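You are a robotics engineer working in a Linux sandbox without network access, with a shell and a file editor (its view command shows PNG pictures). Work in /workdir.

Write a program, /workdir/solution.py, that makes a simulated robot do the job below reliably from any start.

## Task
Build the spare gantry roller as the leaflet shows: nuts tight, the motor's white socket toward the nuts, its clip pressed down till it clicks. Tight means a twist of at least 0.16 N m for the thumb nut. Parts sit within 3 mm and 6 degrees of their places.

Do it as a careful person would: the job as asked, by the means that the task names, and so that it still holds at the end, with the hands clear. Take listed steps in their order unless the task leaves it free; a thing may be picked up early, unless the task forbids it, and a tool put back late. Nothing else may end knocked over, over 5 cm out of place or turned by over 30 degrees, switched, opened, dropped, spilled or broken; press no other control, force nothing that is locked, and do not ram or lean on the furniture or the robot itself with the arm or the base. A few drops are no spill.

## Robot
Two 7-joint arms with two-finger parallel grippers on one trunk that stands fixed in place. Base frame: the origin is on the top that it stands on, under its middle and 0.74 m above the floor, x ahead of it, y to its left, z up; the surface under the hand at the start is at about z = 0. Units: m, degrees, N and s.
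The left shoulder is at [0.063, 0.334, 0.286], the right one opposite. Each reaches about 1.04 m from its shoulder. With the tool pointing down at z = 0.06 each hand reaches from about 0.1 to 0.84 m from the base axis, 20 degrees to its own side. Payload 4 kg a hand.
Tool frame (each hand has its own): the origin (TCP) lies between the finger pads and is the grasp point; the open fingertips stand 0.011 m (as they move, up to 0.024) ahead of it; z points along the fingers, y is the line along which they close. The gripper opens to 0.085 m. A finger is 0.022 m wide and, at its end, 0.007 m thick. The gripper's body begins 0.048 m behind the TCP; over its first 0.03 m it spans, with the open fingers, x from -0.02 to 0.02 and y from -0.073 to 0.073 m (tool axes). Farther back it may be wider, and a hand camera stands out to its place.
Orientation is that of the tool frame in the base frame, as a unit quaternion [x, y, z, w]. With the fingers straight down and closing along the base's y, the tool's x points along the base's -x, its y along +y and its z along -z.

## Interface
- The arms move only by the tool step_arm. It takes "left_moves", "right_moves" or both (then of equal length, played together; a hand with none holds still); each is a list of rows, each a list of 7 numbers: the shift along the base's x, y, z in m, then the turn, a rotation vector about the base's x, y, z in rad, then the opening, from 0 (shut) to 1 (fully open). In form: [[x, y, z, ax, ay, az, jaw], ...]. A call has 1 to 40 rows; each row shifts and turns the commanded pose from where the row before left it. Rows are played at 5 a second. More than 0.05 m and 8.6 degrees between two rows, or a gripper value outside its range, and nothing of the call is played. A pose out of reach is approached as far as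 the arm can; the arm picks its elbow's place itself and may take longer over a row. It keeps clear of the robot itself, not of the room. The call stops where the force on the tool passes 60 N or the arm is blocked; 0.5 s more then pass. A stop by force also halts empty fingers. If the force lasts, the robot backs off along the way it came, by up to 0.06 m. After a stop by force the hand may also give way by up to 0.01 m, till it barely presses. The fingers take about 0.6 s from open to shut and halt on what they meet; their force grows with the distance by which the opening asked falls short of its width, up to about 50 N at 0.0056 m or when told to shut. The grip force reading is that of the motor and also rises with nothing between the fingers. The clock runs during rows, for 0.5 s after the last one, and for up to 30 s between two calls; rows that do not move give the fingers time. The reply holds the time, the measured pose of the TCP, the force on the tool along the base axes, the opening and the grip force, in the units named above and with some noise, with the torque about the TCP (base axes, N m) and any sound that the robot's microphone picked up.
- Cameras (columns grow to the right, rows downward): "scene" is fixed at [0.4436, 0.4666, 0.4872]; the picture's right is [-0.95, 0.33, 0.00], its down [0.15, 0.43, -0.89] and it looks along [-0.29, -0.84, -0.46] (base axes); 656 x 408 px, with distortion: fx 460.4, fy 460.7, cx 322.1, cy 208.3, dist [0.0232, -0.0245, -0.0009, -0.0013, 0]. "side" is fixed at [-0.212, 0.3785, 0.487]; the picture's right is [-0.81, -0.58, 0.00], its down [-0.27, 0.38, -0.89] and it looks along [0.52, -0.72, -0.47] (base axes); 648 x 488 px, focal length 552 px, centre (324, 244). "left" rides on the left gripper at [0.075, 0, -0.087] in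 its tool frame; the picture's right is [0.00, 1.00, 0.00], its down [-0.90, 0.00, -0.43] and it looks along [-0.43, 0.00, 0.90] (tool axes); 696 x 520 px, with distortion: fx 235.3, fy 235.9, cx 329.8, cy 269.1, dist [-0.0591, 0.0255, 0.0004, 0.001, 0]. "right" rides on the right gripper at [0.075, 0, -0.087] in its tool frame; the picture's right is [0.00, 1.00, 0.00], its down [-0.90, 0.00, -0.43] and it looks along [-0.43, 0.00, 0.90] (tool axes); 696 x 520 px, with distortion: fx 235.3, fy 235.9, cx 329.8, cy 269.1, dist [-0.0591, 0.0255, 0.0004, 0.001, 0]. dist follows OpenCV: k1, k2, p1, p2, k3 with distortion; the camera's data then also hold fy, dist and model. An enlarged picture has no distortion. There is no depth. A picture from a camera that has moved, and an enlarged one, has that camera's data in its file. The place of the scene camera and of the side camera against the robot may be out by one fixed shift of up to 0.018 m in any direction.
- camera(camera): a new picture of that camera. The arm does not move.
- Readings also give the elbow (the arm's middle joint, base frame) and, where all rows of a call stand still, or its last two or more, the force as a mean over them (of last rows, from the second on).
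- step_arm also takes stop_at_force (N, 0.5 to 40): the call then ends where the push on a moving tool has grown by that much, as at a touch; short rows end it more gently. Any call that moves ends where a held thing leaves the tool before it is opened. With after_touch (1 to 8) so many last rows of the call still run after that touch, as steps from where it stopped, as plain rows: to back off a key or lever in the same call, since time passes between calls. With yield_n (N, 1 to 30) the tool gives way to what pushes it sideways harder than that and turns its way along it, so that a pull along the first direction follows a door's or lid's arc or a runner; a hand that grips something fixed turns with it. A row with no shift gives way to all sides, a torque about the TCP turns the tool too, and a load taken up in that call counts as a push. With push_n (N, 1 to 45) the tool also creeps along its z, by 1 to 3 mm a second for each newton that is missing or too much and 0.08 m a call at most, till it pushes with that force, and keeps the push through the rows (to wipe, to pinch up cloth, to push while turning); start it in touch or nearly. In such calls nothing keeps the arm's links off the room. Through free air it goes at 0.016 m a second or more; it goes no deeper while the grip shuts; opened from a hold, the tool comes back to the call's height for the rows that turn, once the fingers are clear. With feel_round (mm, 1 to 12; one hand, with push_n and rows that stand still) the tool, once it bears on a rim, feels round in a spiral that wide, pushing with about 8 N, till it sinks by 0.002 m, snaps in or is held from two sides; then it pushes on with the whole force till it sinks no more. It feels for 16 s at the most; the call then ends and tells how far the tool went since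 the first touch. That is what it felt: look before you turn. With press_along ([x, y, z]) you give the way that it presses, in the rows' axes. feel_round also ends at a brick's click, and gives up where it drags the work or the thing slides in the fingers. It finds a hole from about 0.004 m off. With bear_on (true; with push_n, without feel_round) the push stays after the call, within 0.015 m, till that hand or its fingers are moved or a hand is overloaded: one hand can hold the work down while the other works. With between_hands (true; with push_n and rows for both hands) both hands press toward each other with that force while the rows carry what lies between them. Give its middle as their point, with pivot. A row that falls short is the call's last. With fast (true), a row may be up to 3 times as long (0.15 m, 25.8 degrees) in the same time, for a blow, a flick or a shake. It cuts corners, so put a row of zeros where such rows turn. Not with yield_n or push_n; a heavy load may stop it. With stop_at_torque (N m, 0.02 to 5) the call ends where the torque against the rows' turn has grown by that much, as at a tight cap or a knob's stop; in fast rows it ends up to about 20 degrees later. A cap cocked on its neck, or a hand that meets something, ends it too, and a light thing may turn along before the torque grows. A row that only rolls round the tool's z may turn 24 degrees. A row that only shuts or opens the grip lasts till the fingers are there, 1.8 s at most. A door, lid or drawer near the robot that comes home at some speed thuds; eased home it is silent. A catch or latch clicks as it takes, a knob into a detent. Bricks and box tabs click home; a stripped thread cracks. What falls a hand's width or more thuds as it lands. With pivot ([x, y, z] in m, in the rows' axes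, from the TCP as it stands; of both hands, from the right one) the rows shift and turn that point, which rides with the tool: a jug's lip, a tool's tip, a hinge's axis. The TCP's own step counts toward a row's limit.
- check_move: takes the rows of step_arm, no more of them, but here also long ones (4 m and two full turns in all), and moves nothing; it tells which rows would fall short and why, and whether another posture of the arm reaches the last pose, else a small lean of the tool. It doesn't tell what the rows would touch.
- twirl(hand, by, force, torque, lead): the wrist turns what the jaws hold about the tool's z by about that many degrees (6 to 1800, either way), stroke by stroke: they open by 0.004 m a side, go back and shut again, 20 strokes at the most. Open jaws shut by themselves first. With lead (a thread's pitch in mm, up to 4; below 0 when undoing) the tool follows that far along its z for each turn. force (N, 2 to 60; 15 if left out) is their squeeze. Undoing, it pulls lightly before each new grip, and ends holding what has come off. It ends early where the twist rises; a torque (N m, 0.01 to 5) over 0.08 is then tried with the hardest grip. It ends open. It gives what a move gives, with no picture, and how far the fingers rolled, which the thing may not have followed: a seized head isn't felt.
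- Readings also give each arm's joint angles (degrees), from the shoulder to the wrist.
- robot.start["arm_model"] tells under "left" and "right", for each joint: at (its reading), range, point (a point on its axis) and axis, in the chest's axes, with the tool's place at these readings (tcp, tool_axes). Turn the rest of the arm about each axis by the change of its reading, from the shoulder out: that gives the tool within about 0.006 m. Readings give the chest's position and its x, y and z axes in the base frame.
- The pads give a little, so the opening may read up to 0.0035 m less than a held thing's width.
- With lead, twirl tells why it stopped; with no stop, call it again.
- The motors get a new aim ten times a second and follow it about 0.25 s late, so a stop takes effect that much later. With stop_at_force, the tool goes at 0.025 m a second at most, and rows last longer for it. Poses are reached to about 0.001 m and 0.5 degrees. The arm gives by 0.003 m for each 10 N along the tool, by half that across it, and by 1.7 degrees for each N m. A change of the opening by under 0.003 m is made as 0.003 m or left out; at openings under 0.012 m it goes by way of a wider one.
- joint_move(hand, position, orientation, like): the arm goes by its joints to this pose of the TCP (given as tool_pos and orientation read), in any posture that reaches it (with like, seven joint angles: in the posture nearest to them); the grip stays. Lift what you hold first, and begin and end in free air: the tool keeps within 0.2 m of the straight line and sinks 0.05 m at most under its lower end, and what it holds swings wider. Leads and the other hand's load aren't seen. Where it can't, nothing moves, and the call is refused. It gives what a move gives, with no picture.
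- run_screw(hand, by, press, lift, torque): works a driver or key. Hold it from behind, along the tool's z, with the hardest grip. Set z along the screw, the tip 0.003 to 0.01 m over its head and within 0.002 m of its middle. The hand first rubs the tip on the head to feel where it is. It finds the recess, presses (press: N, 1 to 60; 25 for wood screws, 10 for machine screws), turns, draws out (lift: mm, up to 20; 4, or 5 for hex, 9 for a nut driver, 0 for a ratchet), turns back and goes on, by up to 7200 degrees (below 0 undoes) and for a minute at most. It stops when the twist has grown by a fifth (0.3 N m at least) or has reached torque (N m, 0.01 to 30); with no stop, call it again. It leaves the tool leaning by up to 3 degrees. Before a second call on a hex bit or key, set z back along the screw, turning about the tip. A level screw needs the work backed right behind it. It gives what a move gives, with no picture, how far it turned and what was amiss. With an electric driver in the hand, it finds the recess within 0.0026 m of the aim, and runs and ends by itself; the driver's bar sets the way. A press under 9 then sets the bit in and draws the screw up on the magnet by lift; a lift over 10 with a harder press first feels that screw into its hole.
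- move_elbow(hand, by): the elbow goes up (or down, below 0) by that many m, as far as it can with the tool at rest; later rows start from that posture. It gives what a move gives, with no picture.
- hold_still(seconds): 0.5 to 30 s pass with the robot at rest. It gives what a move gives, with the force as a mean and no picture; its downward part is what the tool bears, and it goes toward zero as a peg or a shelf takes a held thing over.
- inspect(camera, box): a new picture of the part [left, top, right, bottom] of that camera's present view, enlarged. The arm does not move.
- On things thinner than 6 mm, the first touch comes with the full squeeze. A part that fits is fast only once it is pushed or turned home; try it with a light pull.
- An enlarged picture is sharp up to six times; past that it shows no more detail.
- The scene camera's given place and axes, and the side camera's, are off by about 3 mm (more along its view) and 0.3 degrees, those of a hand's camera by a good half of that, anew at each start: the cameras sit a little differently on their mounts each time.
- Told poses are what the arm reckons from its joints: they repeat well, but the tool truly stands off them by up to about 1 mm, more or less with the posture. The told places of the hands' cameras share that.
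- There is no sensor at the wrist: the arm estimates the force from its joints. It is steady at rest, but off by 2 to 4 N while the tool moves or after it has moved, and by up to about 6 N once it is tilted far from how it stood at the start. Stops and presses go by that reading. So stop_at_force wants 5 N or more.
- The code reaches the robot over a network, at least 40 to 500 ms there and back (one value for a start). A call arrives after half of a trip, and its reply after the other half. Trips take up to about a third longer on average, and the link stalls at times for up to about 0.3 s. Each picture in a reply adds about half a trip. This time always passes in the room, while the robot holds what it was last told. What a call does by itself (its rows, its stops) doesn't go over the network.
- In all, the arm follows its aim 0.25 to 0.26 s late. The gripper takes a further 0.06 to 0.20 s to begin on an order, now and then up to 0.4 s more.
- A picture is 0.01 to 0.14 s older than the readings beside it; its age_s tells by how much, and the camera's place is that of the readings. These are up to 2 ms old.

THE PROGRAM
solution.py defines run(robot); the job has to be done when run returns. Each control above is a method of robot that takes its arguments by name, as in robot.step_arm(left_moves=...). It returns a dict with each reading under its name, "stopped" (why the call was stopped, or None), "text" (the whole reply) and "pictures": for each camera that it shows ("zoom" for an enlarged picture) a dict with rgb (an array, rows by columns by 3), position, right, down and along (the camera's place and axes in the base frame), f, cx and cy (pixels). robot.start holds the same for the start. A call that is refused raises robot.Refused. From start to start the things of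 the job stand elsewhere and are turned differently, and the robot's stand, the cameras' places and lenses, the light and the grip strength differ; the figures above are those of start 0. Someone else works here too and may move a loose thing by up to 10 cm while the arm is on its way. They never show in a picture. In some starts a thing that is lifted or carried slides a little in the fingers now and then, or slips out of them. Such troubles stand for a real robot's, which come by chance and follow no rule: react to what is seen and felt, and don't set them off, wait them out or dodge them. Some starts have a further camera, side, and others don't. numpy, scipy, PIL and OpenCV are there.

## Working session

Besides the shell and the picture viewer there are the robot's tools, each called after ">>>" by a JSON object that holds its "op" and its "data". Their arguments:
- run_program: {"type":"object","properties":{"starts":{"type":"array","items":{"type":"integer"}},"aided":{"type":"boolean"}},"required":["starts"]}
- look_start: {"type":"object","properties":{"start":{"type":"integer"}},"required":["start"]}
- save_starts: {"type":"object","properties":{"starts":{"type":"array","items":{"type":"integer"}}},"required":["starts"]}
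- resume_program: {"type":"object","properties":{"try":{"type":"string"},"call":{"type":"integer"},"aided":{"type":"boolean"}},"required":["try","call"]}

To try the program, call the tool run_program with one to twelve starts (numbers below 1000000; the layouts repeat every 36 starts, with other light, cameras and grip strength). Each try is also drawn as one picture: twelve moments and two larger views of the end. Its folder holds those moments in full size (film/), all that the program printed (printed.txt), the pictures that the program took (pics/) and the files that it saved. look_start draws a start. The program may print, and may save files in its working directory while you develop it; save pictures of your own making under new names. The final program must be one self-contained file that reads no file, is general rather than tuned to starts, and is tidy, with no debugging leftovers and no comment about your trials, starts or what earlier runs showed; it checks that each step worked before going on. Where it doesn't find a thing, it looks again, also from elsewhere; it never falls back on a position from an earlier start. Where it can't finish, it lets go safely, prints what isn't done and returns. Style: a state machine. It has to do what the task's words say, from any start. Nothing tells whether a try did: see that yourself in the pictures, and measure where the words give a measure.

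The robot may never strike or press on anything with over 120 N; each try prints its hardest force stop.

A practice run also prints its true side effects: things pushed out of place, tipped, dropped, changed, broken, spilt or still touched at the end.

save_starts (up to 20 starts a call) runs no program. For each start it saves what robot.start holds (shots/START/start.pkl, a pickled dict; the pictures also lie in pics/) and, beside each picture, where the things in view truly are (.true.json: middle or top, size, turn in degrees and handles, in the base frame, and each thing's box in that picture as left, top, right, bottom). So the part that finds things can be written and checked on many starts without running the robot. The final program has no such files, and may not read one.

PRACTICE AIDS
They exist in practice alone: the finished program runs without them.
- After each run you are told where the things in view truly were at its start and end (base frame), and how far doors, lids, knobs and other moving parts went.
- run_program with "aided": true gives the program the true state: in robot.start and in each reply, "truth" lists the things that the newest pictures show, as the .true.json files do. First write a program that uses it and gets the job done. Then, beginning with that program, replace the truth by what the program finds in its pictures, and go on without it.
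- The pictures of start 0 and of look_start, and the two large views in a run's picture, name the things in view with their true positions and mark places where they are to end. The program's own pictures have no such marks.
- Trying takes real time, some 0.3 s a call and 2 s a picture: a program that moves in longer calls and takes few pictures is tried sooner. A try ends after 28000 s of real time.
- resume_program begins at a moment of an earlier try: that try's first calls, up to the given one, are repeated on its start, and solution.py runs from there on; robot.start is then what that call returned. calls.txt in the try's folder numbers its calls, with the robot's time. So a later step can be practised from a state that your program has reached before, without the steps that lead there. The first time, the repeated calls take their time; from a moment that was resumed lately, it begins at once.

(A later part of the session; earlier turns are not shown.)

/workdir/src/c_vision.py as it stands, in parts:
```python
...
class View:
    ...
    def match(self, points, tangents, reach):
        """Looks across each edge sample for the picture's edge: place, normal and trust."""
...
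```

>>> {"op": "resume_program", "data": {"try": "019_start3", "call": 254, "aided": true}}

```text
start 3: the program ran to its end; ended at 714 s after 129 calls; force stops 0; side effects: none; picture: runs/021_start3/film.png
truly, at the start (base frame, m): spacer middle [0.462, 0.136, 0.005], turned -115.0 degrees; spacer middle [0.427, 0.062, 0.005], turned -155.0 degrees; grooved wheel middle [0.222, 0.114, 0.007], turned 111.0 degrees; spacer middle [0.046, 0.132, 0.005], turned 176.0 degrees; spacer middle [0.059, 0.258, 0.005], turned 132.0 degrees; grooved wheel middle [0.309, 0.229, 0.007], turned 157.0 degrees; spacer middle [0.178, -0.1, 0.005], turned -132.0 degrees; spacer middle [0.248, 0.166, 0.005], turned -14.0 degrees; grooved wheel middle [0.334, 0.352, 0.007], turned 64.0 degrees; belt idler middle [0.425, 0.201, 0.006], turned -166.0 degrees; belt idler middle [0.079, 0.055, 0.006], turned -67.0 degrees; motor plate middle [0.375, -0.2, 0.019], turned 14.0 degrees; stepper motor middle [0.245, -0.52, 0.038], turned -109.0 degrees; thumb nut middle [0.518, -0.405, 0.009], turned -84.0 degrees; thumb nut middle [0.181, -0.291, 0.009], turned 17.0 degrees; thumb nut middle [0.266, -0.311, 0.009], turned -158.0 degrees
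truly, at the end (base frame, m): grooved wheel middle [0.281, 0.012, 0.033], turned 87.0 degrees; grooved wheel middle [0.229, -0.029, 0.033], turned 16.0 degrees; motor plate middle [0.283, -0.03, 0.061], turned -91.0 degrees; stepper motor middle [0.245, -0.52, 0.038], turned -109.0 degrees; thumb nut middle [0.229, -0.029, 0.067], turned 171.0 degrees; thumb nut middle [0.181, -0.291, 0.009], turned 17.0 degrees; thumb nut middle [0.266, -0.311, 0.009], turned -158.0 degrees; motor clip middle [0.387, -0.505, 0.01], turned 106.0 degrees; bolt plate middle [0.283, -0.03, 0.036], turned -91.0 degrees; plate rest middle [0.29, -0.168, 0.007], turned -82.0 degrees; roller leaflet middle [0.597, -0.064, 0.133], turned -93.0 degrees; motor block middle [0.26, -0.395, 0.015], turned -90.0 degrees
```

```bash
cd /workdir && grep -E "NOTE|heard|STOP" runs/021*/log.txt | cut -c1-190 | sed 's/NOTE //'
```

```text
light T [-0.23 -0.01  0.  ] F [0.5 1.4 0.8] yaw 55.0 ord 55.0 gap 27.5 gf 16.8 [([0.23, -0.03, 0.068], 16.0)]
turn T [ 0.09  0.05 -0.05] F [-1.9  0.1  1.6] yaw 40.2 ord 40.0 gap 27.2 gf 17.8 [([0.23, -0.031, 0.068], 2.0)]
turn T [ 0.02  0.04 -0.1 ] F [-0.5 -0.7  0.8] yaw 25.3 ord 25.0 gap 27.2 gf 18.3 [([0.23, -0.03, 0.068], -12.0)]
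turn T [-0.15 -0.16  0.  ] F [-1.7  0.9  0.1] yaw 10.2 ord 10.0 gap 27.2 gf 17.9 [([0.23, -0.031, 0.068], -27.0)]
turn T [-0.08 -0.18 -0.08] F [-3.2 -1.   1.2] yaw -4.9 ord -5.0 gap 27.2 gf 18.2 [([0.23, -0.03, 0.068], -42.0)]
turn T [-0.08 -0.09 -0.12] F [-1.8  0.7  1.5] yaw -19.9 ord -20.0 gap 27.2 gf 17.8 [([0.23, -0.03, 0.068], -57.0)]
turn T [-0.1  -0.23 -0.11] F [-0.7  0.3  1.9] yaw -35.0 ord -35.0 gap 27.2 gf 18.3 [([0.23, -0.03, 0.068], -72.0)]
turn T [ 0.13 -0.28  0.  ] F [-3.  -0.4  0. ] yaw -49.8 ord -50.0 gap 27.2 gf 17.9 [([0.23, -0.031, 0.068], -87.0)]
light T [-0.08 -0.04 -0.07] F [-0.3 -0.2  0.9] yaw 55.0 ord 55.0 gap 27.5 gf 16.9 [([0.23, -0.03, 0.067], -87.0)]
turn T [ 0.24 -0.05  0.07] F [-0.1 -1.8  0.7] yaw 40.2 ord 40.0 gap 27.5 gf 17.2 [([0.23, -0.03, 0.067], -102.0)]
turn T [-0.13 -0.07  0.05] F [-0.5  0.7  2.1] yaw 25.3 ord 25.0 gap 27.5 gf 16.3 [([0.23, -0.03, 0.067], -117.0)]
turn T [ 0.04 -0.07 -0.02] F [ 0.2 -0.4  0.3] yaw 10.4 ord 10.0 gap 27.5 gf 17.1 [([0.23, -0.03, 0.067], -132.0)]
turn T [-0.19  0.11 -0.07] F [-2.4  2.3  0.2] yaw -4.9 ord -5.0 gap 27.5 gf 17.1 [([0.23, -0.031, 0.067], -147.0)]
turn T [ 0.22 -0.06 -0.04] F [-3.  -0.5  0.5] yaw -19.9 ord -20.0 gap 27.2 gf 16.9 [([0.23, -0.03, 0.067], -163.0)]
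turn T [-0.04 -0.1  -0.15] F [-2.   0.2  0.8] yaw -34.6 ord -35.0 gap 27.2 gf 18.4 [([0.23, -0.031, 0.067], -177.0)]
turn T [ 0.24 -0.02  0.19] F [-2.5 -0.4  1.8] yaw -49.5 ord -50.0 gap 27.5 gf 19.9 [([0.23, -0.029, 0.067], 171.0)]
light T [-0.16 -0.06 -0.06] F [0.3 0.4 1.7] yaw 55.2 ord 55.0 gap 28.0 gf 18.0 [([0.23, -0.03, 0.067], 172.0)]
turn T [0.17 0.04 0.08] F [-2.2  0.7 -0.1] yaw 40.3 ord 40.0 gap 28.5 gf 17.9 [([0.23, -0.029, 0.067], 171.0)]
turn T [ 0.16 -0.01  0.16] F [-1.1  0.8  0.7] yaw 25.5 ord 25.0 gap 27.5 gf 16.4 [([0.23, -0.03, 0.067], 172.0)]
turn T [0.01 0.05 0.02] F [0.1 1.  1.5] yaw 10.4 ord 10.0 gap 28.5 gf 20.6 [([0.23, -0.03, 0.067], 172.0)]
turn T [-0.08 -0.18 -0.12] F [-1.   0.2  1.1] yaw -4.9 ord -5.0 gap 27.5 gf 17.7 [([0.23, -0.03, 0.067], 172.0)]
turn T [ 0.16 -0.06  0.27] F [0.6 2.2 0.5] yaw -19.2 ord -20.0 gap 28.5 gf 19.5 [([0.229, -0.029, 0.067], 171.0)]
turn T [-0.01 -0.23 -0.05] F [-0.5 -1.   0.9] yaw -34.8 ord -35.0 gap 28.5 gf 19.3 [([0.229, -0.03, 0.067], 171.0)]
turn T [0.14 0.1  0.13] F [-0.4 -1.5  1.2] yaw -49.3 ord -50.0 gap 27.5 gf 17.7 [([0.229, -0.029, 0.067], 171.0)]
light T [0.1  0.1  0.02] F [ 1.  -0.6  1.1] yaw 55.4 ord 55.0 gap 28.0 gf 17.4 [([0.23, -0.03, 0.067], 172.0)]
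turn T [0.13 0.08 0.1 ] F [-2.1 -0.2  0.4] yaw 40.3 ord 40.0 gap 28.5 gf 18.0 [([0.23, -0.029, 0.067], 171.0)]
turn T [ 0.07 -0.06  0.2 ] F [-2.3  1.4  0.9] yaw 25.5 ord 25.0 gap 27.5 gf 18.4 [([0.23, -0.029, 0.067], 171.0)]
turn T [-0.03 -0.05  0.11] F [-0.9  1.4  0.9] yaw 10.4 ord 10.0 gap 28.5 gf 17.1 [([0.229, -0.031, 0.067], 172.0)]
turn T [ 0.03  0.1  -0.23] F [ 0.5 -0.3  0.8] yaw -5.2 ord -5.0 gap 27.5 gf 17.6 [([0.229, -0.031, 0.067], 172.0)]
turn T [0.   0.1  0.16] F [0.4 1.9 0.9] yaw -19.5 ord -20.0 gap 28.5 gf 20.1 [([0.229, -0.029, 0.067], 171.0)]
turn T [ 0.07 -0.03 -0.04] F [-0.1 -1.3  1.7] yaw -34.8 ord -35.0 gap 28.5 gf 17.8 [([0.229, -0.03, 0.067], 172.0)]
turn T [-0.18  0.17  0.17] F [1.4 0.3 0.7] yaw -49.5 ord -50.0 gap 27.5 gf 17.6 [([0.23, -0.029, 0.067], 171.0)]
light T [0.05 0.18 0.08] F [ 0.7 -0.8  0.1] yaw 55.3 ord 55.0 gap 28.0 gf 17.5 [([0.23, -0.03, 0.067], 172.0)]
turn T [0.21 0.02 0.15] F [-3.5  0.2  1.1] yaw 40.2 ord 40.0 gap 28.5 gf 18.0 [([0.23, -0.03, 0.067], 172.0)]
turn T [-0.01  0.08  0.17] F [-1.2  2.2  2.6] yaw 25.5 ord 25.0 gap 27.5 gf 18.2 [([0.23, -0.03, 0.067], 172.0)]
turn T [ 0.01 -0.16  0.07] F [-0.5 -0.3  1.9] yaw 10.4 ord 10.0 gap 28.5 gf 17.2 [([0.23, -0.03, 0.067], 172.0)]
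turn T [-0.11  0.01  0.08] F [ 0.1  0.  -0.2] yaw -5.0 ord -5.0 gap 27.5 gf 17.8 [([0.229, -0.03, 0.067], 173.0)]
turn T [ 0.19 -0.02  0.14] F [ 0.2 -0.9  1.7] yaw -19.7 ord -20.0 gap 28.5 gf 20.8 [([0.229, -0.029, 0.067], 171.0)]
turn T [ 0.11  0.05 -0.12] F [0.8 0.  1.2] yaw -34.8 ord -35.0 gap 28.5 gf 18.1 [([0.229, -0.029, 0.067], 171.0)]
turn T [ 0.02 -0.07  0.17] F [-2.1  0.2  2.3] yaw -49.6 ord -50.0 gap 28.0 gf 18.1 [([0.229, -0.029, 0.067], 171.0)]
hard T [ 0.23  0.13 -0.08] F [-0.5 -1.3  0.3] yaw 55.3 ord 55.0 gap 28.0 gf 37.2 [([0.23, -0.03, 0.067], 172.0)]
turn T [0.03 0.01 0.42] F [-2.2  1.   0.6] yaw 52.2 ord 51.0 gap 28.5 gf 37.5 [([0.23, -0.029, 0.067], 171.0)]
turn T [0.04 0.05 0.3 ] F [-2.4  1.4  0.2] yaw 48.0 ord 47.0 gap 28.5 gf 36.3 [([0.23, -0.029, 0.067], 171.0)]
turn T [-0.06 -0.13  0.24] F [-2.9  2.1  2.2] yaw 43.4 ord 43.0 gap 28.5 gf 36.9 [([0.23, -0.029, 0.067], 171.0)]
turn T [ 0.13 -0.12  0.05] F [-3.5  0.8  1.3] yaw 39.3 ord 39.0 gap 28.5 gf 36.8 [([0.23, -0.029, 0.067], 171.0)]
turn T [-0.23 -0.18  0.04] F [-3.3  2.6 -0.6] yaw 35.3 ord 35.0 gap 28.0 gf 36.5 [([0.23, -0.029, 0.067], 171.0)]
turn T [-0.02 -0.12 -0.12] F [-2.2 -1.1  2.1] yaw 31.1 ord 31.0 gap 27.5 gf 36.7 [([0.23, -0.03, 0.067], 172.0)]
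turn T [ 0.2  -0.16  0.16] F [-3.2  0.5  1.2] yaw 27.5 ord 27.0 gap 27.2 gf 36.7 [([0.23, -0.029, 0.067], 171.0)]
turn T [-0.06  0.01  0.37] F [-2.3  2.3  0.8] yaw 24.3 ord 23.0 gap 27.5 gf 36.5 [([0.23, -0.029, 0.067], 171.0)]
turn T [0.23 0.36 0.42] F [-0.5  0.2  0.8] yaw 20.3 ord 19.0 gap 28.0 gf 36.6 [([0.23, -0.029, 0.067], 171.0)]
turn T [0.29 0.02 0.36] F [-0.7  2.   2.2] yaw 15.9 ord 15.0 gap 28.5 gf 37.0 [([0.23, -0.029, 0.067], 171.0)]
turn T [-0.02 -0.06  0.14] F [-2.1  2.3  1.4] yaw 5.7 ord 5.0 gap 28.5 gf 37.1 [([0.23, -0.029, 0.067], 171.0)]
turn T [-0.16 -0.28 -0.2 ] F [0.7 0.  1.5] yaw -4.9 ord -5.0 gap 27.5 gf 36.7 [([0.229, -0.03, 0.067], 172.0)]
turn T [-0.09 -0.02  0.48] F [-2.1  2.8  1.1] yaw -14.0 ord -15.0 gap 28.0 gf 37.7 [([0.229, -0.029, 0.067], 171.0)]
turn T [-0.01  0.1   0.28] F [-0.1  0.   1.3] yaw -24.5 ord -25.0 gap 28.5 gf 36.2 [([0.229, -0.029, 0.067], 171.0)]
turn T [ 0.01 -0.05 -0.12] F [-0.4 -0.5  0.2] yaw -34.6 ord -35.0 gap 28.5 gf 36.5 [([0.229, -0.029, 0.067], 171.0)]
turn T [0.02 0.06 0.2 ] F [ 1.  -1.4  1.1] yaw -44.3 ord -45.0 gap 27.2 gf 36.8 [([0.229, -0.029, 0.067], 171.0)]
open T [-0.06  0.05 -0.09] F [0.4 0.  1.6] yaw -44.8 ord -45.0 gap 35.2 gf 0.0 [([0.229, -0.029, 0.067], 171.0)]
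```

```bash
cd /workdir
cat src/h_lookout.py src/f_bench.py
```

```text
# ---------------------------------------------------------------- looking with the hands' cameras

class Lookout:
    """Takes the cameras to where they are needed, and keeps the room's list of parts up to date."""

    def __init__(self, planner):
        self.room, self.planner, self.hands = planner.room, planner, planner.hands
        self.overviews = []

    def picture(self, hand, points=None, window=None):
        idle = self.planner.other(hand)
        window = window if points is None else hand.window(points)
        return hand.picture(window, self.room.tall_things() + idle.arm.solids(idle.joints))

    def close_look(self, hand, shape, pose, margin):
        corners = np.vstack([solid.corners for solid in shape.placed(pose)])
        return self.picture(hand, (corners[:, None] + margin * STAR).reshape(-1, 3))

    def cheapest(self, options, tries=12):
        """Of (cost, hand, pose) options for a look, the best that an arm can take up."""
        clearance, balls, found = self.room.gauge(), gripper(85)[1], []
        for cost, hand, pose in sorted(options, key=lambda option: option[0]):
            if clearance(carry(pose, balls[None, :, :3]), balls[:, 3])[0] > 0.02:
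                reach = self.planner.reach(hand, clearance, pose, pose, cost + self.planner.dice.uniform(0, 1))
                if reach:
                    found.append((reach.cost + travel_time(hand.joints, reach.joints), hand, reach))
            if len(found) == tries:
                break
        if not found:
            raise Trouble("no place to look from")
        return min(found, key=lambda option: option[0])[1:]

    def take_up(self, hand, gap=FULL_GAP):
        """Makes the hand the working one."""
        self.planner.working = hand
        if not hand.calibrated:
            self.calibrate(hand)
        if abs(hand.gap - gap) > 0.003:
            hand.set_gap(gap)

    def calibrate(self, hand):
        """Finds how the hand's camera really sits, from looks at the board with only the wrist turned."""
        room, arm, sightings = self.room, hand.arm, []
        corners = carry(room.jig, raised(rectangle(-0.092, 0.096, -0.095, 0.095), 0.012))
        blockers = room.seated_things() + BASE.placed(room.jig)
        poses = [room.jig @ shift(x, 0, 0.2) @ turn("z", yaw) @ POINT_DOWN for x in (0, -0.02) for yaw in range(0, 360, 30)]
        posture = self.cheapest([(0, hand, pose) for pose in poses])[1].joints
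        for roll in np.sign(posture[6] or 1) * np.array([115, 0, -115, -60, 60]):
            joints = np.r_[posture[:6], roll]
            tool = arm.tool_pose(joints)
            if room.gauge()(*arm.balls(joints, WRIST_BALLS))[0] < 0.01:
                continue
            self.planner.travel(hand, Reach(tool, tool, joints, 0))
            hand.settle()
            view = self.picture(hand, corners)
            guess = search([view], JIG, [room.jig], 0.025, 1.5 * MM, room.seated_things())[0][1]
            found = fit([view], BOARD, guess, leeway(5, 5, 1.5, 2), (4, 2.5, 1.5, 1, 0.6), blockers)
            if found.support > 0.5:
                sightings.append((view.pose, inverse(view.pose) @ found.pose))
            if len(sightings) == 3:
                break
        else:
            raise Trouble(f"the {hand.name} camera does not make out the jig")

        def misfit(values):
            mount, jig = nudged(np.eye(4), values[:6]), nudged(room.jig, values[6:])
            errors = [step_between(jig, told @ mount @ seen) / leeway(0.2, 0.4, 0.12, 0.1) for told, seen in sightings]
            return np.concatenate([*errors, values / np.r_[leeway(2, 3, 0.2, 0.2), leeway(30, 1, 0.4, 5)]])

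        values = least_squares(misfit, np.zeros(12), x_scale=MM).x
        hand.camera, hand.calibrated = hand.camera @ nudged(np.eye(4), values[:6]), True
        room.jig = nudged(room.jig, values[6:] * (1, 1, 0, 0, 0, 1))

    def bench_cells(self, spacing):
        cells = carry(self.room.jig, grid(*WORK_AREA, spacing)).reshape(-1, 3)
        return cells[distance_to(self.room.tall_things() + self.room.walls, cells + (0, 0, 0.005), 0.02) > 0.005]

    def station(self, cells, weights, height):
        """The hand and the reach from which the camera shows most of the weighted cells."""
        options, tall = [], self.room.tall_things()
        for place in carry(self.room.jig, grid((-0.2, -0.42), (0.21, 0.43), 0.1)).reshape(-1, 3):
            for yaw in range(0, 360, 45):
                pose = shift(*place[:2], height) @ turn("z", yaw) @ POINT_DOWN
                view = self.hands[0].viewpoint(pose)
                view.blockers = [solid.moved(pose) for solid in gripper(85)[0][4:7] + gripper(85)[0][-4:]]
                options.append((weights[overlooks(view, cells, tall)].sum(), pose))
        most = max(gain for gain, _ in options)
        return self.cheapest([(40 * (1 - gain / most) + self.planner.change_cost(hand), hand, pose)
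                              for gain, pose in options for hand in self.hands], 30)

    def look_around(self, cells, weights, shapes, height=0.35, fallen=False):
        """Looks for parts from one more place, and lowers the weights of the cells that it has seen."""
        hand, reach = self.station(cells, weights, height)
        self.take_up(hand)
        self.planner.travel(hand, reach)
        whole = self.picture(hand)
        learn_bench(whole, self.room.jig)
        hand.first_view.bench = whole.bench
        self.overviews.append(whole)
        half = whole.size / 6
        middles = np.stack(np.meshgrid(*np.linspace(half, whole.size - half, 13).T), -1).reshape(-1, 2)
        covers = (abs(whole.project(cells) - middles[:, None]) < 0.85 * half).all(2) & overlooks(whole, cells)
        least_gain = 0.3 * (covers @ weights).max()
        plate_on = any(part.seated and part.shape is PLATE for part in self.room.parts)
        for _ in range(4):
            best = (covers @ weights).argmax()
            if covers[best] @ weights <= least_gain:
                break
            view = self.picture(hand, window=np.r_[middles[best] - half, middles[best] + half])
            self.overviews.append(view)
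            for level in [0, 0.014, PLATE_TOP * MM][:1 + fallen * (1 + plate_on)]:
                for part in recognise(view, shapes, self.room, fallen, level):
                    self.room.parts = merged(self.room.parts, part)
            weights[covers[best]] *= 0.1

    def locate(self, hand, part):
        """A loose part's fit from close by; it may lie higher than was thought, or lean."""
        view = self.close_look(hand, part.shape, part.pose, 0.012)
        blockers = self.room.small_things(part)
        found = pin_down(view, part.shape, part.pose, 0.008, blockers)
        if found.support < 0.65 or lowest_point(part.shape, part.pose) > 0.004:
            other = loose_fit(view, part.shape, found.pose, blockers, (-5, 0, 5, 12), np.vstack([(0, 0), circle(18, count=5)]))
            if other.score > found.score + 0.05 and lowest_point(part.shape, other.pose) > -2 * MM:
                found = other
        if part.shape in ROUND:
            found.pose = despun(found.pose, part.pose)
        return found

    def in_fingers(self, hand, shape, in_hand):
        """The held part's fit in the tool's frame; it may have slid or turned between the pads."""
        view = self.close_look(hand, shape, hand.pose @ in_hand, 0.008)
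        view.pose, view.blockers = hand.camera, hand.solids(np.eye(4))
        play = np.array([4 * MM, 0.2 * MM, 4 * MM, 0.6 * DEG, 8 * DEG, (6 if shape is NUT else 0.4) * DEG])
        spins = [turn("z", yaw) for yaw in (headings(NUT, np.eye(4), 9) if shape is NUT else [0])]
        slides = [shift(x * MM, 0, z * MM) @ shift(z=0.015) @ turn("y", lean) @ shift(z=-0.015)
                  for x, z, lean in itertools.product((-3.5, 0, 3.5), (-2, 1, 6), (-8, 0, 8))]

        def merit(found):
            change = step_between(in_hand, found.pose)
            return found.score - norm(np.r_[change[:3] / MM, change[4] / DEG]) / 70

        rough = [fit([view], shape, slide @ in_hand @ spin, play, (2.5, 1.5, 1)) for slide, spin in zip(slides, itertools.cycle(spins))]
        starts = [in_hand] + [found.pose for found in sorted(rough, key=merit)[-3:]]
        found = max((fit([view], shape, start @ spin, play, (1.2, 0.8, 0.6, 0.4)) for start in starts for spin in spins), key=merit)
        if shape in ROUND:
            found.pose = despun(found.pose, in_hand)
        return found

    def jig_from(self, hand, held):
        """The jig's pose as the hand's camera has it from here, by the base or by the plate on it."""
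        plate = next((part for part in self.room.parts if part.seated and part.shape is PLATE), None)
        shape, offset = (BASE, np.eye(4)) if plate is None else (PLATE, shift(z=PLATE_TOP * MM))
        others = [solid for part in self.room.parts if part.seated and part is not plate for solid in part.solids()]
        view = self.close_look(hand, shape, self.room.jig @ offset, 0.004)
        found = fit([view], shape, self.room.jig @ offset, leeway(2, 1.5, 0.6, 0.6), (2.5, 1.5, 1, 0.6, 0.4), others + held)
        return found.pose @ inverse(offset) if found.support > 0.4 else self.room.jig

    def shows_seated(self, hand, part, seat):
        view = self.close_look(hand, part.shape, seat, 0.01)
        found = pin_down(view, part.shape, seat, 0.003, self.room.small_things(part))
        bounds = leeway(4, 4, 3, 360 if part.shape in ROUND else 6)
        return found.score > 0.5 and (abs(step_between(seat, found.pose)) < bounds).all()

    def on_seat(self, hand, part, seat):
        """Whether a picture shows the part sitting on the seat: from here, or else from other sides."""
        for _ in range(2):
            if self.shows_seated(hand, part, seat):
                return True
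            poses = [shift(*seat[:2, 3], 0.17) @ turn("z", yaw) @ POINT_DOWN for yaw in range(0, 360, 30)]
            self.planner.travel(*self.cheapest([(0, hand, pose) for pose in poses if pose[:3, 0] @ hand.pose[:3, 0] < 0.3]))
            hand.settle()
        return self.shows_seated(hand, part, seat)


# ---------------------------------------------------------------- finding things on the bench

STOCK = {PLATE: 1, MOTOR: 1, CLIP: 1, WHEEL: 3, NUT: 3, IDLER: 2, SPACER: 6}
ROUND = (WHEEL, NUT, IDLER, SPACER)
WORK_AREA = np.array([(-0.34, -0.6), (0.38, 0.54)])     # in the jig's frame
ON_SIDE = turn("y", -90)
ON_HEAD = turn("x", 180)
RESTS = {
    PLATE: [shift(z=8.2 * MM)],
    MOTOR: [shift(z=28 * MM), shift(z=21 * MM) @ ON_SIDE @ turn("z", 180)],
    CLIP: [shift(z=9.9 * MM) @ ON_SIDE],
    WHEEL: [shift(z=7 * MM)],
    NUT: [shift(z=9 * MM)],
    IDLER: [shift(z=6 * MM)],
    SPACER: [shift(z=5 * MM)],
}
FALLEN = {
    PLATE: [],
    MOTOR: [shift(z=21 * MM) @ ON_SIDE @ turn("z", roll) for roll in (90, -90)] + [shift(z=48 * MM) @ ON_HEAD],
    CLIP: [np.eye(4)],
    WHEEL: [shift(z=17 * MM) @ ON_SIDE],
    NUT: [shift(z=13.6 * MM) @ ON_SIDE, shift(z=9 * MM) @ ON_HEAD],
    IDLER: [shift(z=9 * MM) @ ON_SIDE],
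    SPACER: [shift(z=8 * MM) @ ON_SIDE],
}


def grid(low, high, spacing):
    xs, ys = (np.arange(a, b, spacing) for a, b in zip(low, high))
    return np.stack(np.broadcast_arrays(xs[:, None], ys[None, :], 0.0), -1)


def sees(view, points, blockers=()):
    result = view.inside(view.project(points)) & ((points - view.eye) @ view.pose[:3, 2] > 0)
    result[result] = ~hidden(points[result], view.eye, [*view.blockers, *blockers])
    return result


def overlooks(view, points, blockers=()):
    """Which points the view sees steeply enough for parts to be recognised there."""
    return (norm((points - view.eye)[:, :2]) < 0.8 * view.eye[2]) & sees(view, points, blockers)


def bench_shows(view, points, blockers=()):
    """For each point: whether the view sees it, and whether bare bench shows behind it."""
    seen = sees(view, points, blockers)
    return seen, seen & (view.colours_at(view.project(points), 1)[..., TABLE] > 0.5)


def learn_bench(view, jig):
    """Takes the bench's tint from the stretch on either side of the jig."""
    cells = carry(jig, grid((-0.25, -0.5), (0.15, 0.5), 0.01)).reshape(-1, 3)
    cells = cells[sees(view, cells, JIG.placed(jig)[:1])]
    if len(cells) > 200:
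        view.bench = np.median(tints(sample(view.tone(1)[0], view.project(cells)) ** 2), axis=0)


def find_jig(views):
    poses = [shift(0.35) @ turn("z", yaw) for yaw in range(-30, 31, 6)]
    fits = [fit([view], JIG, pose, leeway(10, 0.1, 0.1, 5), (8, 5, 3, 2))
            for _, pose in search(views, JIG, poses, (0.3, 0.7), 4 * MM, count=2) for view in views]
    best = max(fits, key=lambda found: found.score)
    return best.pose if best.score > 0.45 else None


def find_leaflet(views, jig):
    """The leaflet's solid; if it does not show, one that covers all the space beyond the jig."""
    poses = [jig @ shift(0.22) @ turn("z", yaw) for yaw in range(-16, 17, 2)]
    score, pose = search(views, LEAFLET, poses, (0.12, 0.2), 4 * MM)[0]
    if score * len(views) < 0.6:
        return box(140, 460, -320, 320, 0, 290).moved(jig)
    return LEAFLET.placed(fit(views, LEAFLET, pose, leeway(4, 0.1, 0.1, 2), (6, 4, 3)).pose)[0]


def find_walls(views, jig):
    """Walls stand where the bench is seen to end, beyond the jig and to its right."""
    cells = grid((-0.3, -1.0), (0.9, 0.6), 0.006)
    bare = np.any([bench_shows(view, carry(jig, cells))[1] for view in views], axis=0)
    pieces, _ = ndimage.label(ndimage.binary_opening(bare, iterations=3))
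    bench = cells[(pieces > 0) & (np.bincount(pieces.ravel())[pieces] > 250)] / MM
    far, right = bench[:, 0].max(initial=300), bench[:, 1].min(initial=-300)
    return [box(far, far + 500, -2000, 2000, 0, 2000).moved(jig), box(-1500, 1500, right - 500, right, 0, 2000).moved(jig)]


def map_clutter(views, room):
    """Points that fill whatever stands on the bench besides the known things."""
    cells = carry(room.jig, grid(*(WORK_AREA + [(0, 0), (0, 0.1)]), 0.004))
    small = room.small_things()
    known = room.tall_things() + small

    def carve(points):
        seen, bare = np.any([bench_shows(view, points, known) for view in views], axis=0)
        return seen, ~bare

    def before_known_thing(view, points):
        behind = view.eye + (points - view.eye) * view.eye[2] / (view.eye[2] - points[:, 2:])
        return sees(view, points, known) & hidden(behind, view.eye, small, 2 * MM)

    seen, covered = carve(cells + (0, 0, 0.002))
    loose = distance_to(known + room.walls, cells.reshape(-1, 3) + (0, 0, 0.002), 0.01).reshape(seen.shape) > 0.003
    loose &= cells[..., 0] > -0.03
    footprint = ndimage.binary_opening(seen & covered & loose, np.ones((2, 2)))
    footprint = ndimage.binary_dilation(footprint, iterations=4, mask=covered & loose)
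    column, points = cells[footprint], []
    for height in np.arange(0.002, 0.06, 0.005):
        column = column[carve(column + (0, 0, height))[1]]
        if height > 0.015:
            column = column[~np.any([before_known_thing(view, column + (0, 0, height)) for view in views], axis=0)]
        if not len(column):
            break
        points.append(column + (0, 0, height))
    return cKDTree(np.vstack(points)) if points else None


def is_upright(pose):
    return abs(pose[2, 2]) > 0.8


def headings(shape, pose, step):
    """The turns about the vertical, so many degrees apart, that make a part look different."""
    if shape in ROUND and is_upright(pose):
        return np.arange(0, 36 if shape is NUT else 1, step)
    return np.arange(0, 360 if shape in (PLATE, MOTOR, CLIP, NUT) else 180, step)


def best_of(fits):
    return max(fits, key=lambda found: found.score)


def loose_fit(view, shape, pose, blockers, lifts, leans):
    """The best fit from starts at other heights along the line of sight, and at other leans."""
    sight = (pose[:3, 3] - view.eye) / (pose[2, 3] - view.eye[2])
    starts = [nudged(pose, np.r_[lift * MM * sight, lean * DEG, 0]) for lift in lifts for lean in leans]
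    reaches = np.array([2, 1.3, 0.8, 0.5]) * shape.pitch
    best = best_of(fit([view], shape, start, leeway(8, 8, 8, 8), reaches, blockers) for start in starts)
    return fit([view], shape, best.pose, leeway(5, 5, 5, 5), (1.5, 1, 0.7), blockers)


def pin_down(view, shape, guess, reach, blockers=()):
    """The best fit of a part that lies within reach of the guess, about as the guess has it."""
    grain = max(shape.pitch * MM / 3, view.pixel_size(guess[:3, 3]))
    if shape in ROUND and is_upright(guess):
        yaws = headings(shape, guess, 6)
    else:
        quarters = (0, 90, 180, 270) if shape is MOTOR and is_upright(guess) else (0,)
        yaws = [quarter + yaw for quarter in quarters for yaw in (-6, -3, 0, 3, 6)]
    poses = [nudged(guess, np.array([0, 0, 0, 0, 0, yaw * DEG])) for yaw in yaws]
    pose = search([view], shape, poses, reach, grain, blockers)[0][1]
    if shape is PLATE:
        return loose_fit(view, shape, pose, blockers, (0, 11), np.vstack([(0, 0), circle(10, count=5)]))
    return fit([view], shape, pose, leeway(3, 1.5, 0.6, 6), np.array([2, 1.2, 0.7]) * grain / MM, blockers)


def recognise(view, shapes, room, fallen=False, level=0.0):
    """The parts of these shapes that the view shows lying loose: on the bench, or at a level on the jig."""
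    cells = carry(room.jig, grid((-0.09, -0.09), (0.1, 0.1), 0.02) if level else grid(*WORK_AREA, 0.02)).reshape(-1, 3)
    cells = cells[sees(view, cells + (0, 0, level))] + (0, 0, level)
    if not len(cells):
        return []
    middle, reach = (cells.min(0) + cells.max(0)) / 2, np.ptp(cells[:, :2], axis=0) / 2 + 0.01
    blockers = room.seated_things()
    barred = room.tall_things() + room.walls + JIG.placed(room.jig) + blockers
    parts = []
    for shape in shapes:
        for rest in RESTS[shape] + FALLEN[shape] * fallen:
            poses = [shift(*middle) @ turn("z", yaw) @ rest for yaw in headings(shape, rest, 12)]
            grain = (1 if shape in ROUND else 2) * MM
            for score, pose in search([view], shape, poses, reach, grain, blockers, STOCK[shape] + 2):
                if score > 0.3 and distance_to(barred, pose[None, :3, 3], 0.01)[0] > 0:
                    found = pin_down(view, shape, pose, 4 * grain, blockers)
                    if found.score > 0.4:
                        parts = merged(parts, Part(shape, found.pose, found.score))
        if shape not in (IDLER, SPACER):
            blockers = blockers + [solid for part in parts if part.shape is shape for solid in part.solids()]
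    return parts


def overlap(part, other):
    middles = [np.mean([solid.middle for solid in each.solids()], axis=0) for each in (part, other)]
    reach = max(min(solid.radius for solid in each.shape.solids[:1]) for each in (part, other))
    return norm((middles[0] - middles[1])[:2]) < min(0.9 * reach, 0.03)


def merged(parts, new):
    """The list with the new sighting added, unless a better one stands in the same place."""
    rivals = [part for part in parts if overlap(part, new)]
    if any(part.seated or part.score >= new.score for part in rivals):
        return parts
    return [part for part in parts if part not in rivals] + [new]
```

```bash
cd /workdir && grep -h "on_seat" runs/01[0-9]*/log.txt | awk '{print}' | python3 -c "
import sys,re,collections
d=collections.defaultdict(list)
for l in sys.stdin:
    m=re.match(r'on_seat (.*) (True|False) \[(.*)\] \[(.*)\]',l)
    if m: d[m[1]].append((m[2][0],[float(x) for x in m[3].split()],[float(x) for x in m[4].split()]))
for k,v in d.items():
    print(k,len(v),'false',sum(a=='F' for a,_,_ in v),'sup',sorted(round(c[0],2) for _,_,c in v)[:12],'col',min(c[1] for _,_,c in v),'seen',min(c[2] for _,_,c in v),'maxd',[max(abs(b[i]) for _,b,_ in v) for i in range(5)])
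"; grep -n "score" src/c_vision.py | head -20; cat src/g_grips.py
```

```text
idler 4 false 0 sup [0.45, 0.76, 0.86, 0.88] col 0.95 seen 0.87 maxd [1.4, 2.5, 2.4, 0.9, 0.6]
spacer 14 false 4 sup [0.23, 0.35, 0.36, 0.4, 0.82, 0.83, 0.84, 0.84, 0.84, 0.85, 0.86, 0.86] col 0.72 seen 0.56 maxd [1.0, 2.5, 1.6, 0.5, 0.7]
wheel 6 false 0 sup [0.7, 0.74, 0.81, 0.83, 0.84, 0.84] col 0.96 seen 0.81 maxd [1.2, 1.5, 1.7, 1.3, 0.8]
plate 1 false 0 sup [0.8] col 1.0 seen 0.81 maxd [0.9, 1.2, 0.8, 0.5, 1.1]
nut 5 false 0 sup [0.72, 0.73, 0.77, 0.78, 0.85] col 0.98 seen 1.0 maxd [1.7, 1.1, 3.9, 0.6, 0.5]
motor 5 false 3 sup [0.2, 0.24, 0.25, 0.7, 0.81] col 0.83 seen 0.88 maxd [3.3, 2.1, 2.5, 0.2, 0.6]
clip 4 false 3 sup [0.18, 0.21, 0.22, 0.86] col 0.0 seen 0.78 maxd [3.8, 4.2, 1.3, 0.2, 0.2]
136:    Returns the best few (score, pose) pairs that lie apart from each other.
145:    scores = np.zeros((len(poses), rows, columns), np.float32)
155:        for pose, score in zip(poses, scores):
170:                    score += np.float32(weight) * layers[layer, row:row + rows, column:column + columns]
171:    best, which = scores.max(0) / len(views), scores.argmax(0)
190:    def score(self):


# ---------------------------------------------------------------- grips and the leaflet's steps

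@dataclass(eq=False)
class Grip:
    pose: np.ndarray    # the tool in the part's frame
    width: float
    opening: float      # the gap on the way in and out
    pitch: float
    cost: float
    drop: float         # how far over its seat a ring is let go, where the fingers reach below it


def grip(width, tips, yaw=0, pitch=0, cost=0.0, spare=12, drop=0):
    """The fingertips' middle is at tips (mm); the tool leans by pitch about the closing line."""
    pose = turn("z", yaw) @ shift(*np.array(tips) * MM) @ turn("y", pitch) @ POINT_DOWN @ shift(z=-fingertip(width * MM))
    return Grip(pose, width * MM, (width + spare) * MM, pitch, cost, drop * MM)


def leaning_grips(width, lowest, yaws=(0,), pitches=(0, 15, 30, 45), spare=12):
    """Grips that bring the fingers' lowest corner down to one height, close to the part's axis."""
    grips = []
    for yaw, pitch in itertools.product(yaws, sorted({*pitches, *(-pitch for pitch in pitches)})):
        sine, cosine = np.sin(pitch * DEG), np.cos(pitch * DEG)
        x = np.sign(pitch) * (np.interp(abs(pitch), (15, 45), (5, 1.5)) - 11 * abs(cosine))
        grips.append(grip(width, (x, 0, lowest + np.sign(cosine) * 11 * abs(sine)), yaw, pitch, spare=spare))
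    return grips


def rolled_ring_grips(radius, half_height):
    """Grips at 45 degrees for a ring that lies on its side."""
    x = min(radius - 9.3, 4)
    z = x - half_height + 0.5
    return [grip(2 * radius, (-side * x, 0, z), 0, side * 45, 10, drop=max(9.5 - half_height - z, 0)) for side in (1, -1)]


GRIPS = {
    SPACER: leaning_grips(16, -3.3) + rolled_ring_grips(8, 3.5),
    IDLER: leaning_grips(18, -4.5) + rolled_ring_grips(9, 6),
    WHEEL: leaning_grips(34, -5.5) + rolled_ring_grips(17, 7),
    NUT: [grip(28, (0, 0, 3))] + leaning_grips(28, -5, pitches=(15, 30, 45)) + leaning_grips(28, 7, pitches=(135,)),
    PLATE: leaning_grips(8, 2, (0, 180), spare=16),
    MOTOR: [grip(42, (0, 0, 21 if abs(pitch) < 90 else 27), yaw, pitch, spare=20)
            for yaw in (0, 180) for pitch in (0, 15, -15, 30, -30, 45, -45, 90, -90, 135, -135)]
    + [grip(42, (np.sign(pitch) * 10, 0, 20), yaw, pitch, 5, 24) for yaw in (90, 270) for pitch in (45, -45)],
    CLIP: [grip(49.3, (0, 0, 38), 0, pitch, spare=14) for pitch in (0, 45, -45)]
    + [grip(49.3, (-np.sign(pitch) * depth, 0, 36), 0, pitch, spare=14) for pitch, depth in ((90, 6), (-90, 6), (65, 3), (-65, 3))],
}


def seats(places, height):
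    return [shift(x * MM, y * MM, height * MM) for x, y in places]


STEPS = [
    (IDLER, seats(PINS, 37)),
    (SPACER, seats(BOLTS, 21)),
    (WHEEL, seats(BOLTS, 33)),
    (SPACER, seats(BOLTS, 45)),
    (PLATE, seats([(0, 0)], PLATE_TOP)),
    (NUT, seats(BOLTS, PLATE_TOP + 9)),
    (MOTOR, seats([(SEAT_X, 0)], PLATE_TOP)),
    (CLIP, seats([(SEAT_X, 0)], PLATE_TOP)),
]


def twins(shape, pose):
    """The poses in which the part looks and works just the same."""
    if shape in ROUND and is_upright(pose):
        return [pose @ turn("z", yaw) for yaw in range(0, 360, 15)]
    turned = [pose, pose @ turn("z", 180)] if shape in (*ROUND, CLIP) else [pose]
    return turned + [twin @ ON_HEAD for twin in turned if shape in (WHEEL, IDLER, SPACER)]


def lowest_point(shape, pose):
    return min(solid.corners[:, 2].min() for solid in shape.placed(pose))


def lean_of(tool):
    return np.arccos(np.clip(-tool[2, 2], -1, 1)) / DEG


@dataclass
class Plan:
    part: Part
    hand: Hand
    grip: Grip
    pick: Reach
    place: Reach
    cost: float
    to_seat: bool


class Tactics:
    """Works out which hand takes a part in which grip, so that it can also be set down.

    One of these serves for one decision, since it remembers what it has worked out.
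    """

    def __init__(self, planner, hand_costs):
        self.room, self.planner, self.hand_costs = planner.room, planner, hand_costs
        self.known_tools, self.known_reaches = {}, {}

    def tools(self, part, pose, hold, rise, slanting):
        """(cost, tool, hover) for each way that the fingers can get at the part in this pose."""
        clearance = self.room.gauge(part)
        balls = np.vstack([gripper(round(gap / MM))[1][::2] for gap in (hold.opening, hold.width)] + [WRIST_BALLS])
        found = []
        for tool in (twin @ hold.pose for twin in twins(part.shape, pose)):
            if lean_of(tool) < STEEPEST:
                hovers = [(0, shift(z=rise) @ tool)] + [(2, tool @ shift(z=-rise))] * bool(slanting and lean_of(tool) > 8)
                cost, hover = min(((extra + self.planner.hand_cost(clearance, tool, hover, balls), hover)
                                   for extra, hover in hovers), key=lambda option: option[0])
                cost += sum(15 for failed in part.tried if (abs(step_between(failed, tool)) < leeway(15, 15, 12, 25)).all())
                found.append((cost, tool, hover))
        return [option for option in found if np.isfinite(option[0])]

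    def reaches(self, hand, part, pose, hold, picking):
        """The ways in which a hand can take the part from a pose, or bring it there."""
        on_jig = norm((pose - self.room.jig)[:2, 3]) < 0.09
        key = (part, pose.tobytes(), hold, picking)
        if key not in self.known_tools:
            top = max([BOLT_TIP * MM] + [solid.corners[:, 2].max() for solid in self.room.seated_things()])
            if on_jig and not picking:
                pose = shift(z=hold.drop) @ pose
            rise = top + 0.02 - lowest_point(part.shape, pose) if on_jig else 0.075
            self.known_tools[key] = self.tools(part, pose, hold, rise, not on_jig)
        if (hand, key) not in self.known_reaches:
            found = [self.planner.reach(hand, self.room.gauge(part), tool, hover, cost) for cost, tool, hover in self.known_tools[key]]
            self.known_reaches[hand, key] = [reach for reach in found if reach]
            if part.shape is NUT and on_jig:
                for reach in self.known_reaches[hand, key]:
                    reach.cost += max(abs(reach.joints[6]) - 50, 0) / 6
        return self.known_reaches[hand, key]

    def transfer(self, part, start, goal, grips, to_seat):
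        """The cheapest plan that takes the part from start (None: it is in the hand) to goal, or None."""
        ranked = []
        for hold in grips:
            leans = [min(lean_of(twin @ hold.pose) for twin in twins(part.shape, pose)) for pose in (start, goal) if pose is not None]
            if max(leans) < STEEPEST:
                ranked += [(hold.cost + 0.15 * sum(leans) + cost, hand, hold) for hand, cost in self.hand_costs.items()]
        best, bound = None, np.inf
        for base, hand, hold in sorted(ranked, key=lambda option: option[0]):
            if base > bound:
                break
            picks = [Reach(hand.pose, hand.pose, hand.joints, 0)] if start is None else self.reaches(hand, part, start, hold, True)
            for pick, place in itertools.product(picks, self.reaches(hand, part, goal, hold, False) if picks else ()):
                moving = 0.6 * travel_time(hand.joints, pick.joints) + 0.6 * travel_time(pick.joints, place.joints)
                cost = base + pick.cost + place.cost + moving
                if best is None or cost < best.cost:
                    best, bound = Plan(part, hand, hold, pick, place, cost, to_seat), cost - min(place.cost, 10) - 3
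        return best

    def direct(self, part, start, seat):
        """A nut goes to its bolt only in the upright grip, in which it can be turned."""
        return self.transfer(part, start, seat, GRIPS[part.shape][:1 if part.shape is NUT else None], True)

    def free_spots(self, part):
        """A few bare places on the bench, near the jig and near the part."""
        cells = carry(self.room.jig, grid((-0.12, -0.36), (0.16, 0.3), 0.02)).reshape(-1, 3)
        free = self.room.gauge(part, cap=0.09)(cells[:, None] + (0, 0, 0.008), np.zeros(1))
        costs = norm(cells - part.pose[:3, 3]) + norm(cells - self.room.jig[:3, 3]) - 12 * free
        costs[free < norm(part.shape.rims[:, :2]).max() + 0.015] = np.inf
        spots = []
        while len(spots) < 3 and np.isfinite(costs.min()):
            spots.append(cells[costs.argmin()])
            costs[norm(cells - spots[-1]) < 0.12] = np.inf
        return spots

    def detour(self, part, start, seat, grips):
        """A plan that puts the part down where it is easier to take to its seat, or None."""
        shape, stations = part.shape, []
        rests = RESTS[shape] + [rest for rest in FALLEN[shape] if part.pose[2, 2] < -0.5 < rest[2, 2]]
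        for spot, rest in itertools.product(self.free_spots(part), rests):
            for yaw in headings(shape, rest, 45):
                pose = shift(*spot) @ turn("z", yaw) @ rest
                onward = self.direct(part, pose, seat)
                if onward or rest[2, 2] > part.pose[2, 2] + 0.5:
                    stations.append((onward.cost if onward else 80, pose))
        plans = []
        for cost, pose in sorted(stations, key=lambda station: station[0]):
            plan = self.transfer(part, start, pose, grips, False)
            if plan:
                plan.cost += cost + 15
                plans.append(plan)
            if len(plans) == 4:
                break
        return min(plans, key=lambda plan: plan.cost, default=None)

    def choose(self, parts, seat):
        """The plan for the first of the parts that is easy to take, else the best there is, or None."""
        plans = []
        for part in parts:
            plans += filter(None, [self.direct(part, part.pose, seat)])
            if plans and plans[-1].cost - plans[-1].place.cost < 12:
                break
        if min((plan.cost for plan in plans), default=np.inf) > 55:
            plans += filter(None, (self.detour(part, part.pose, seat, GRIPS[part.shape]) for part in parts[:3]))
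        return min(plans, key=lambda plan: plan.cost, default=None)
```

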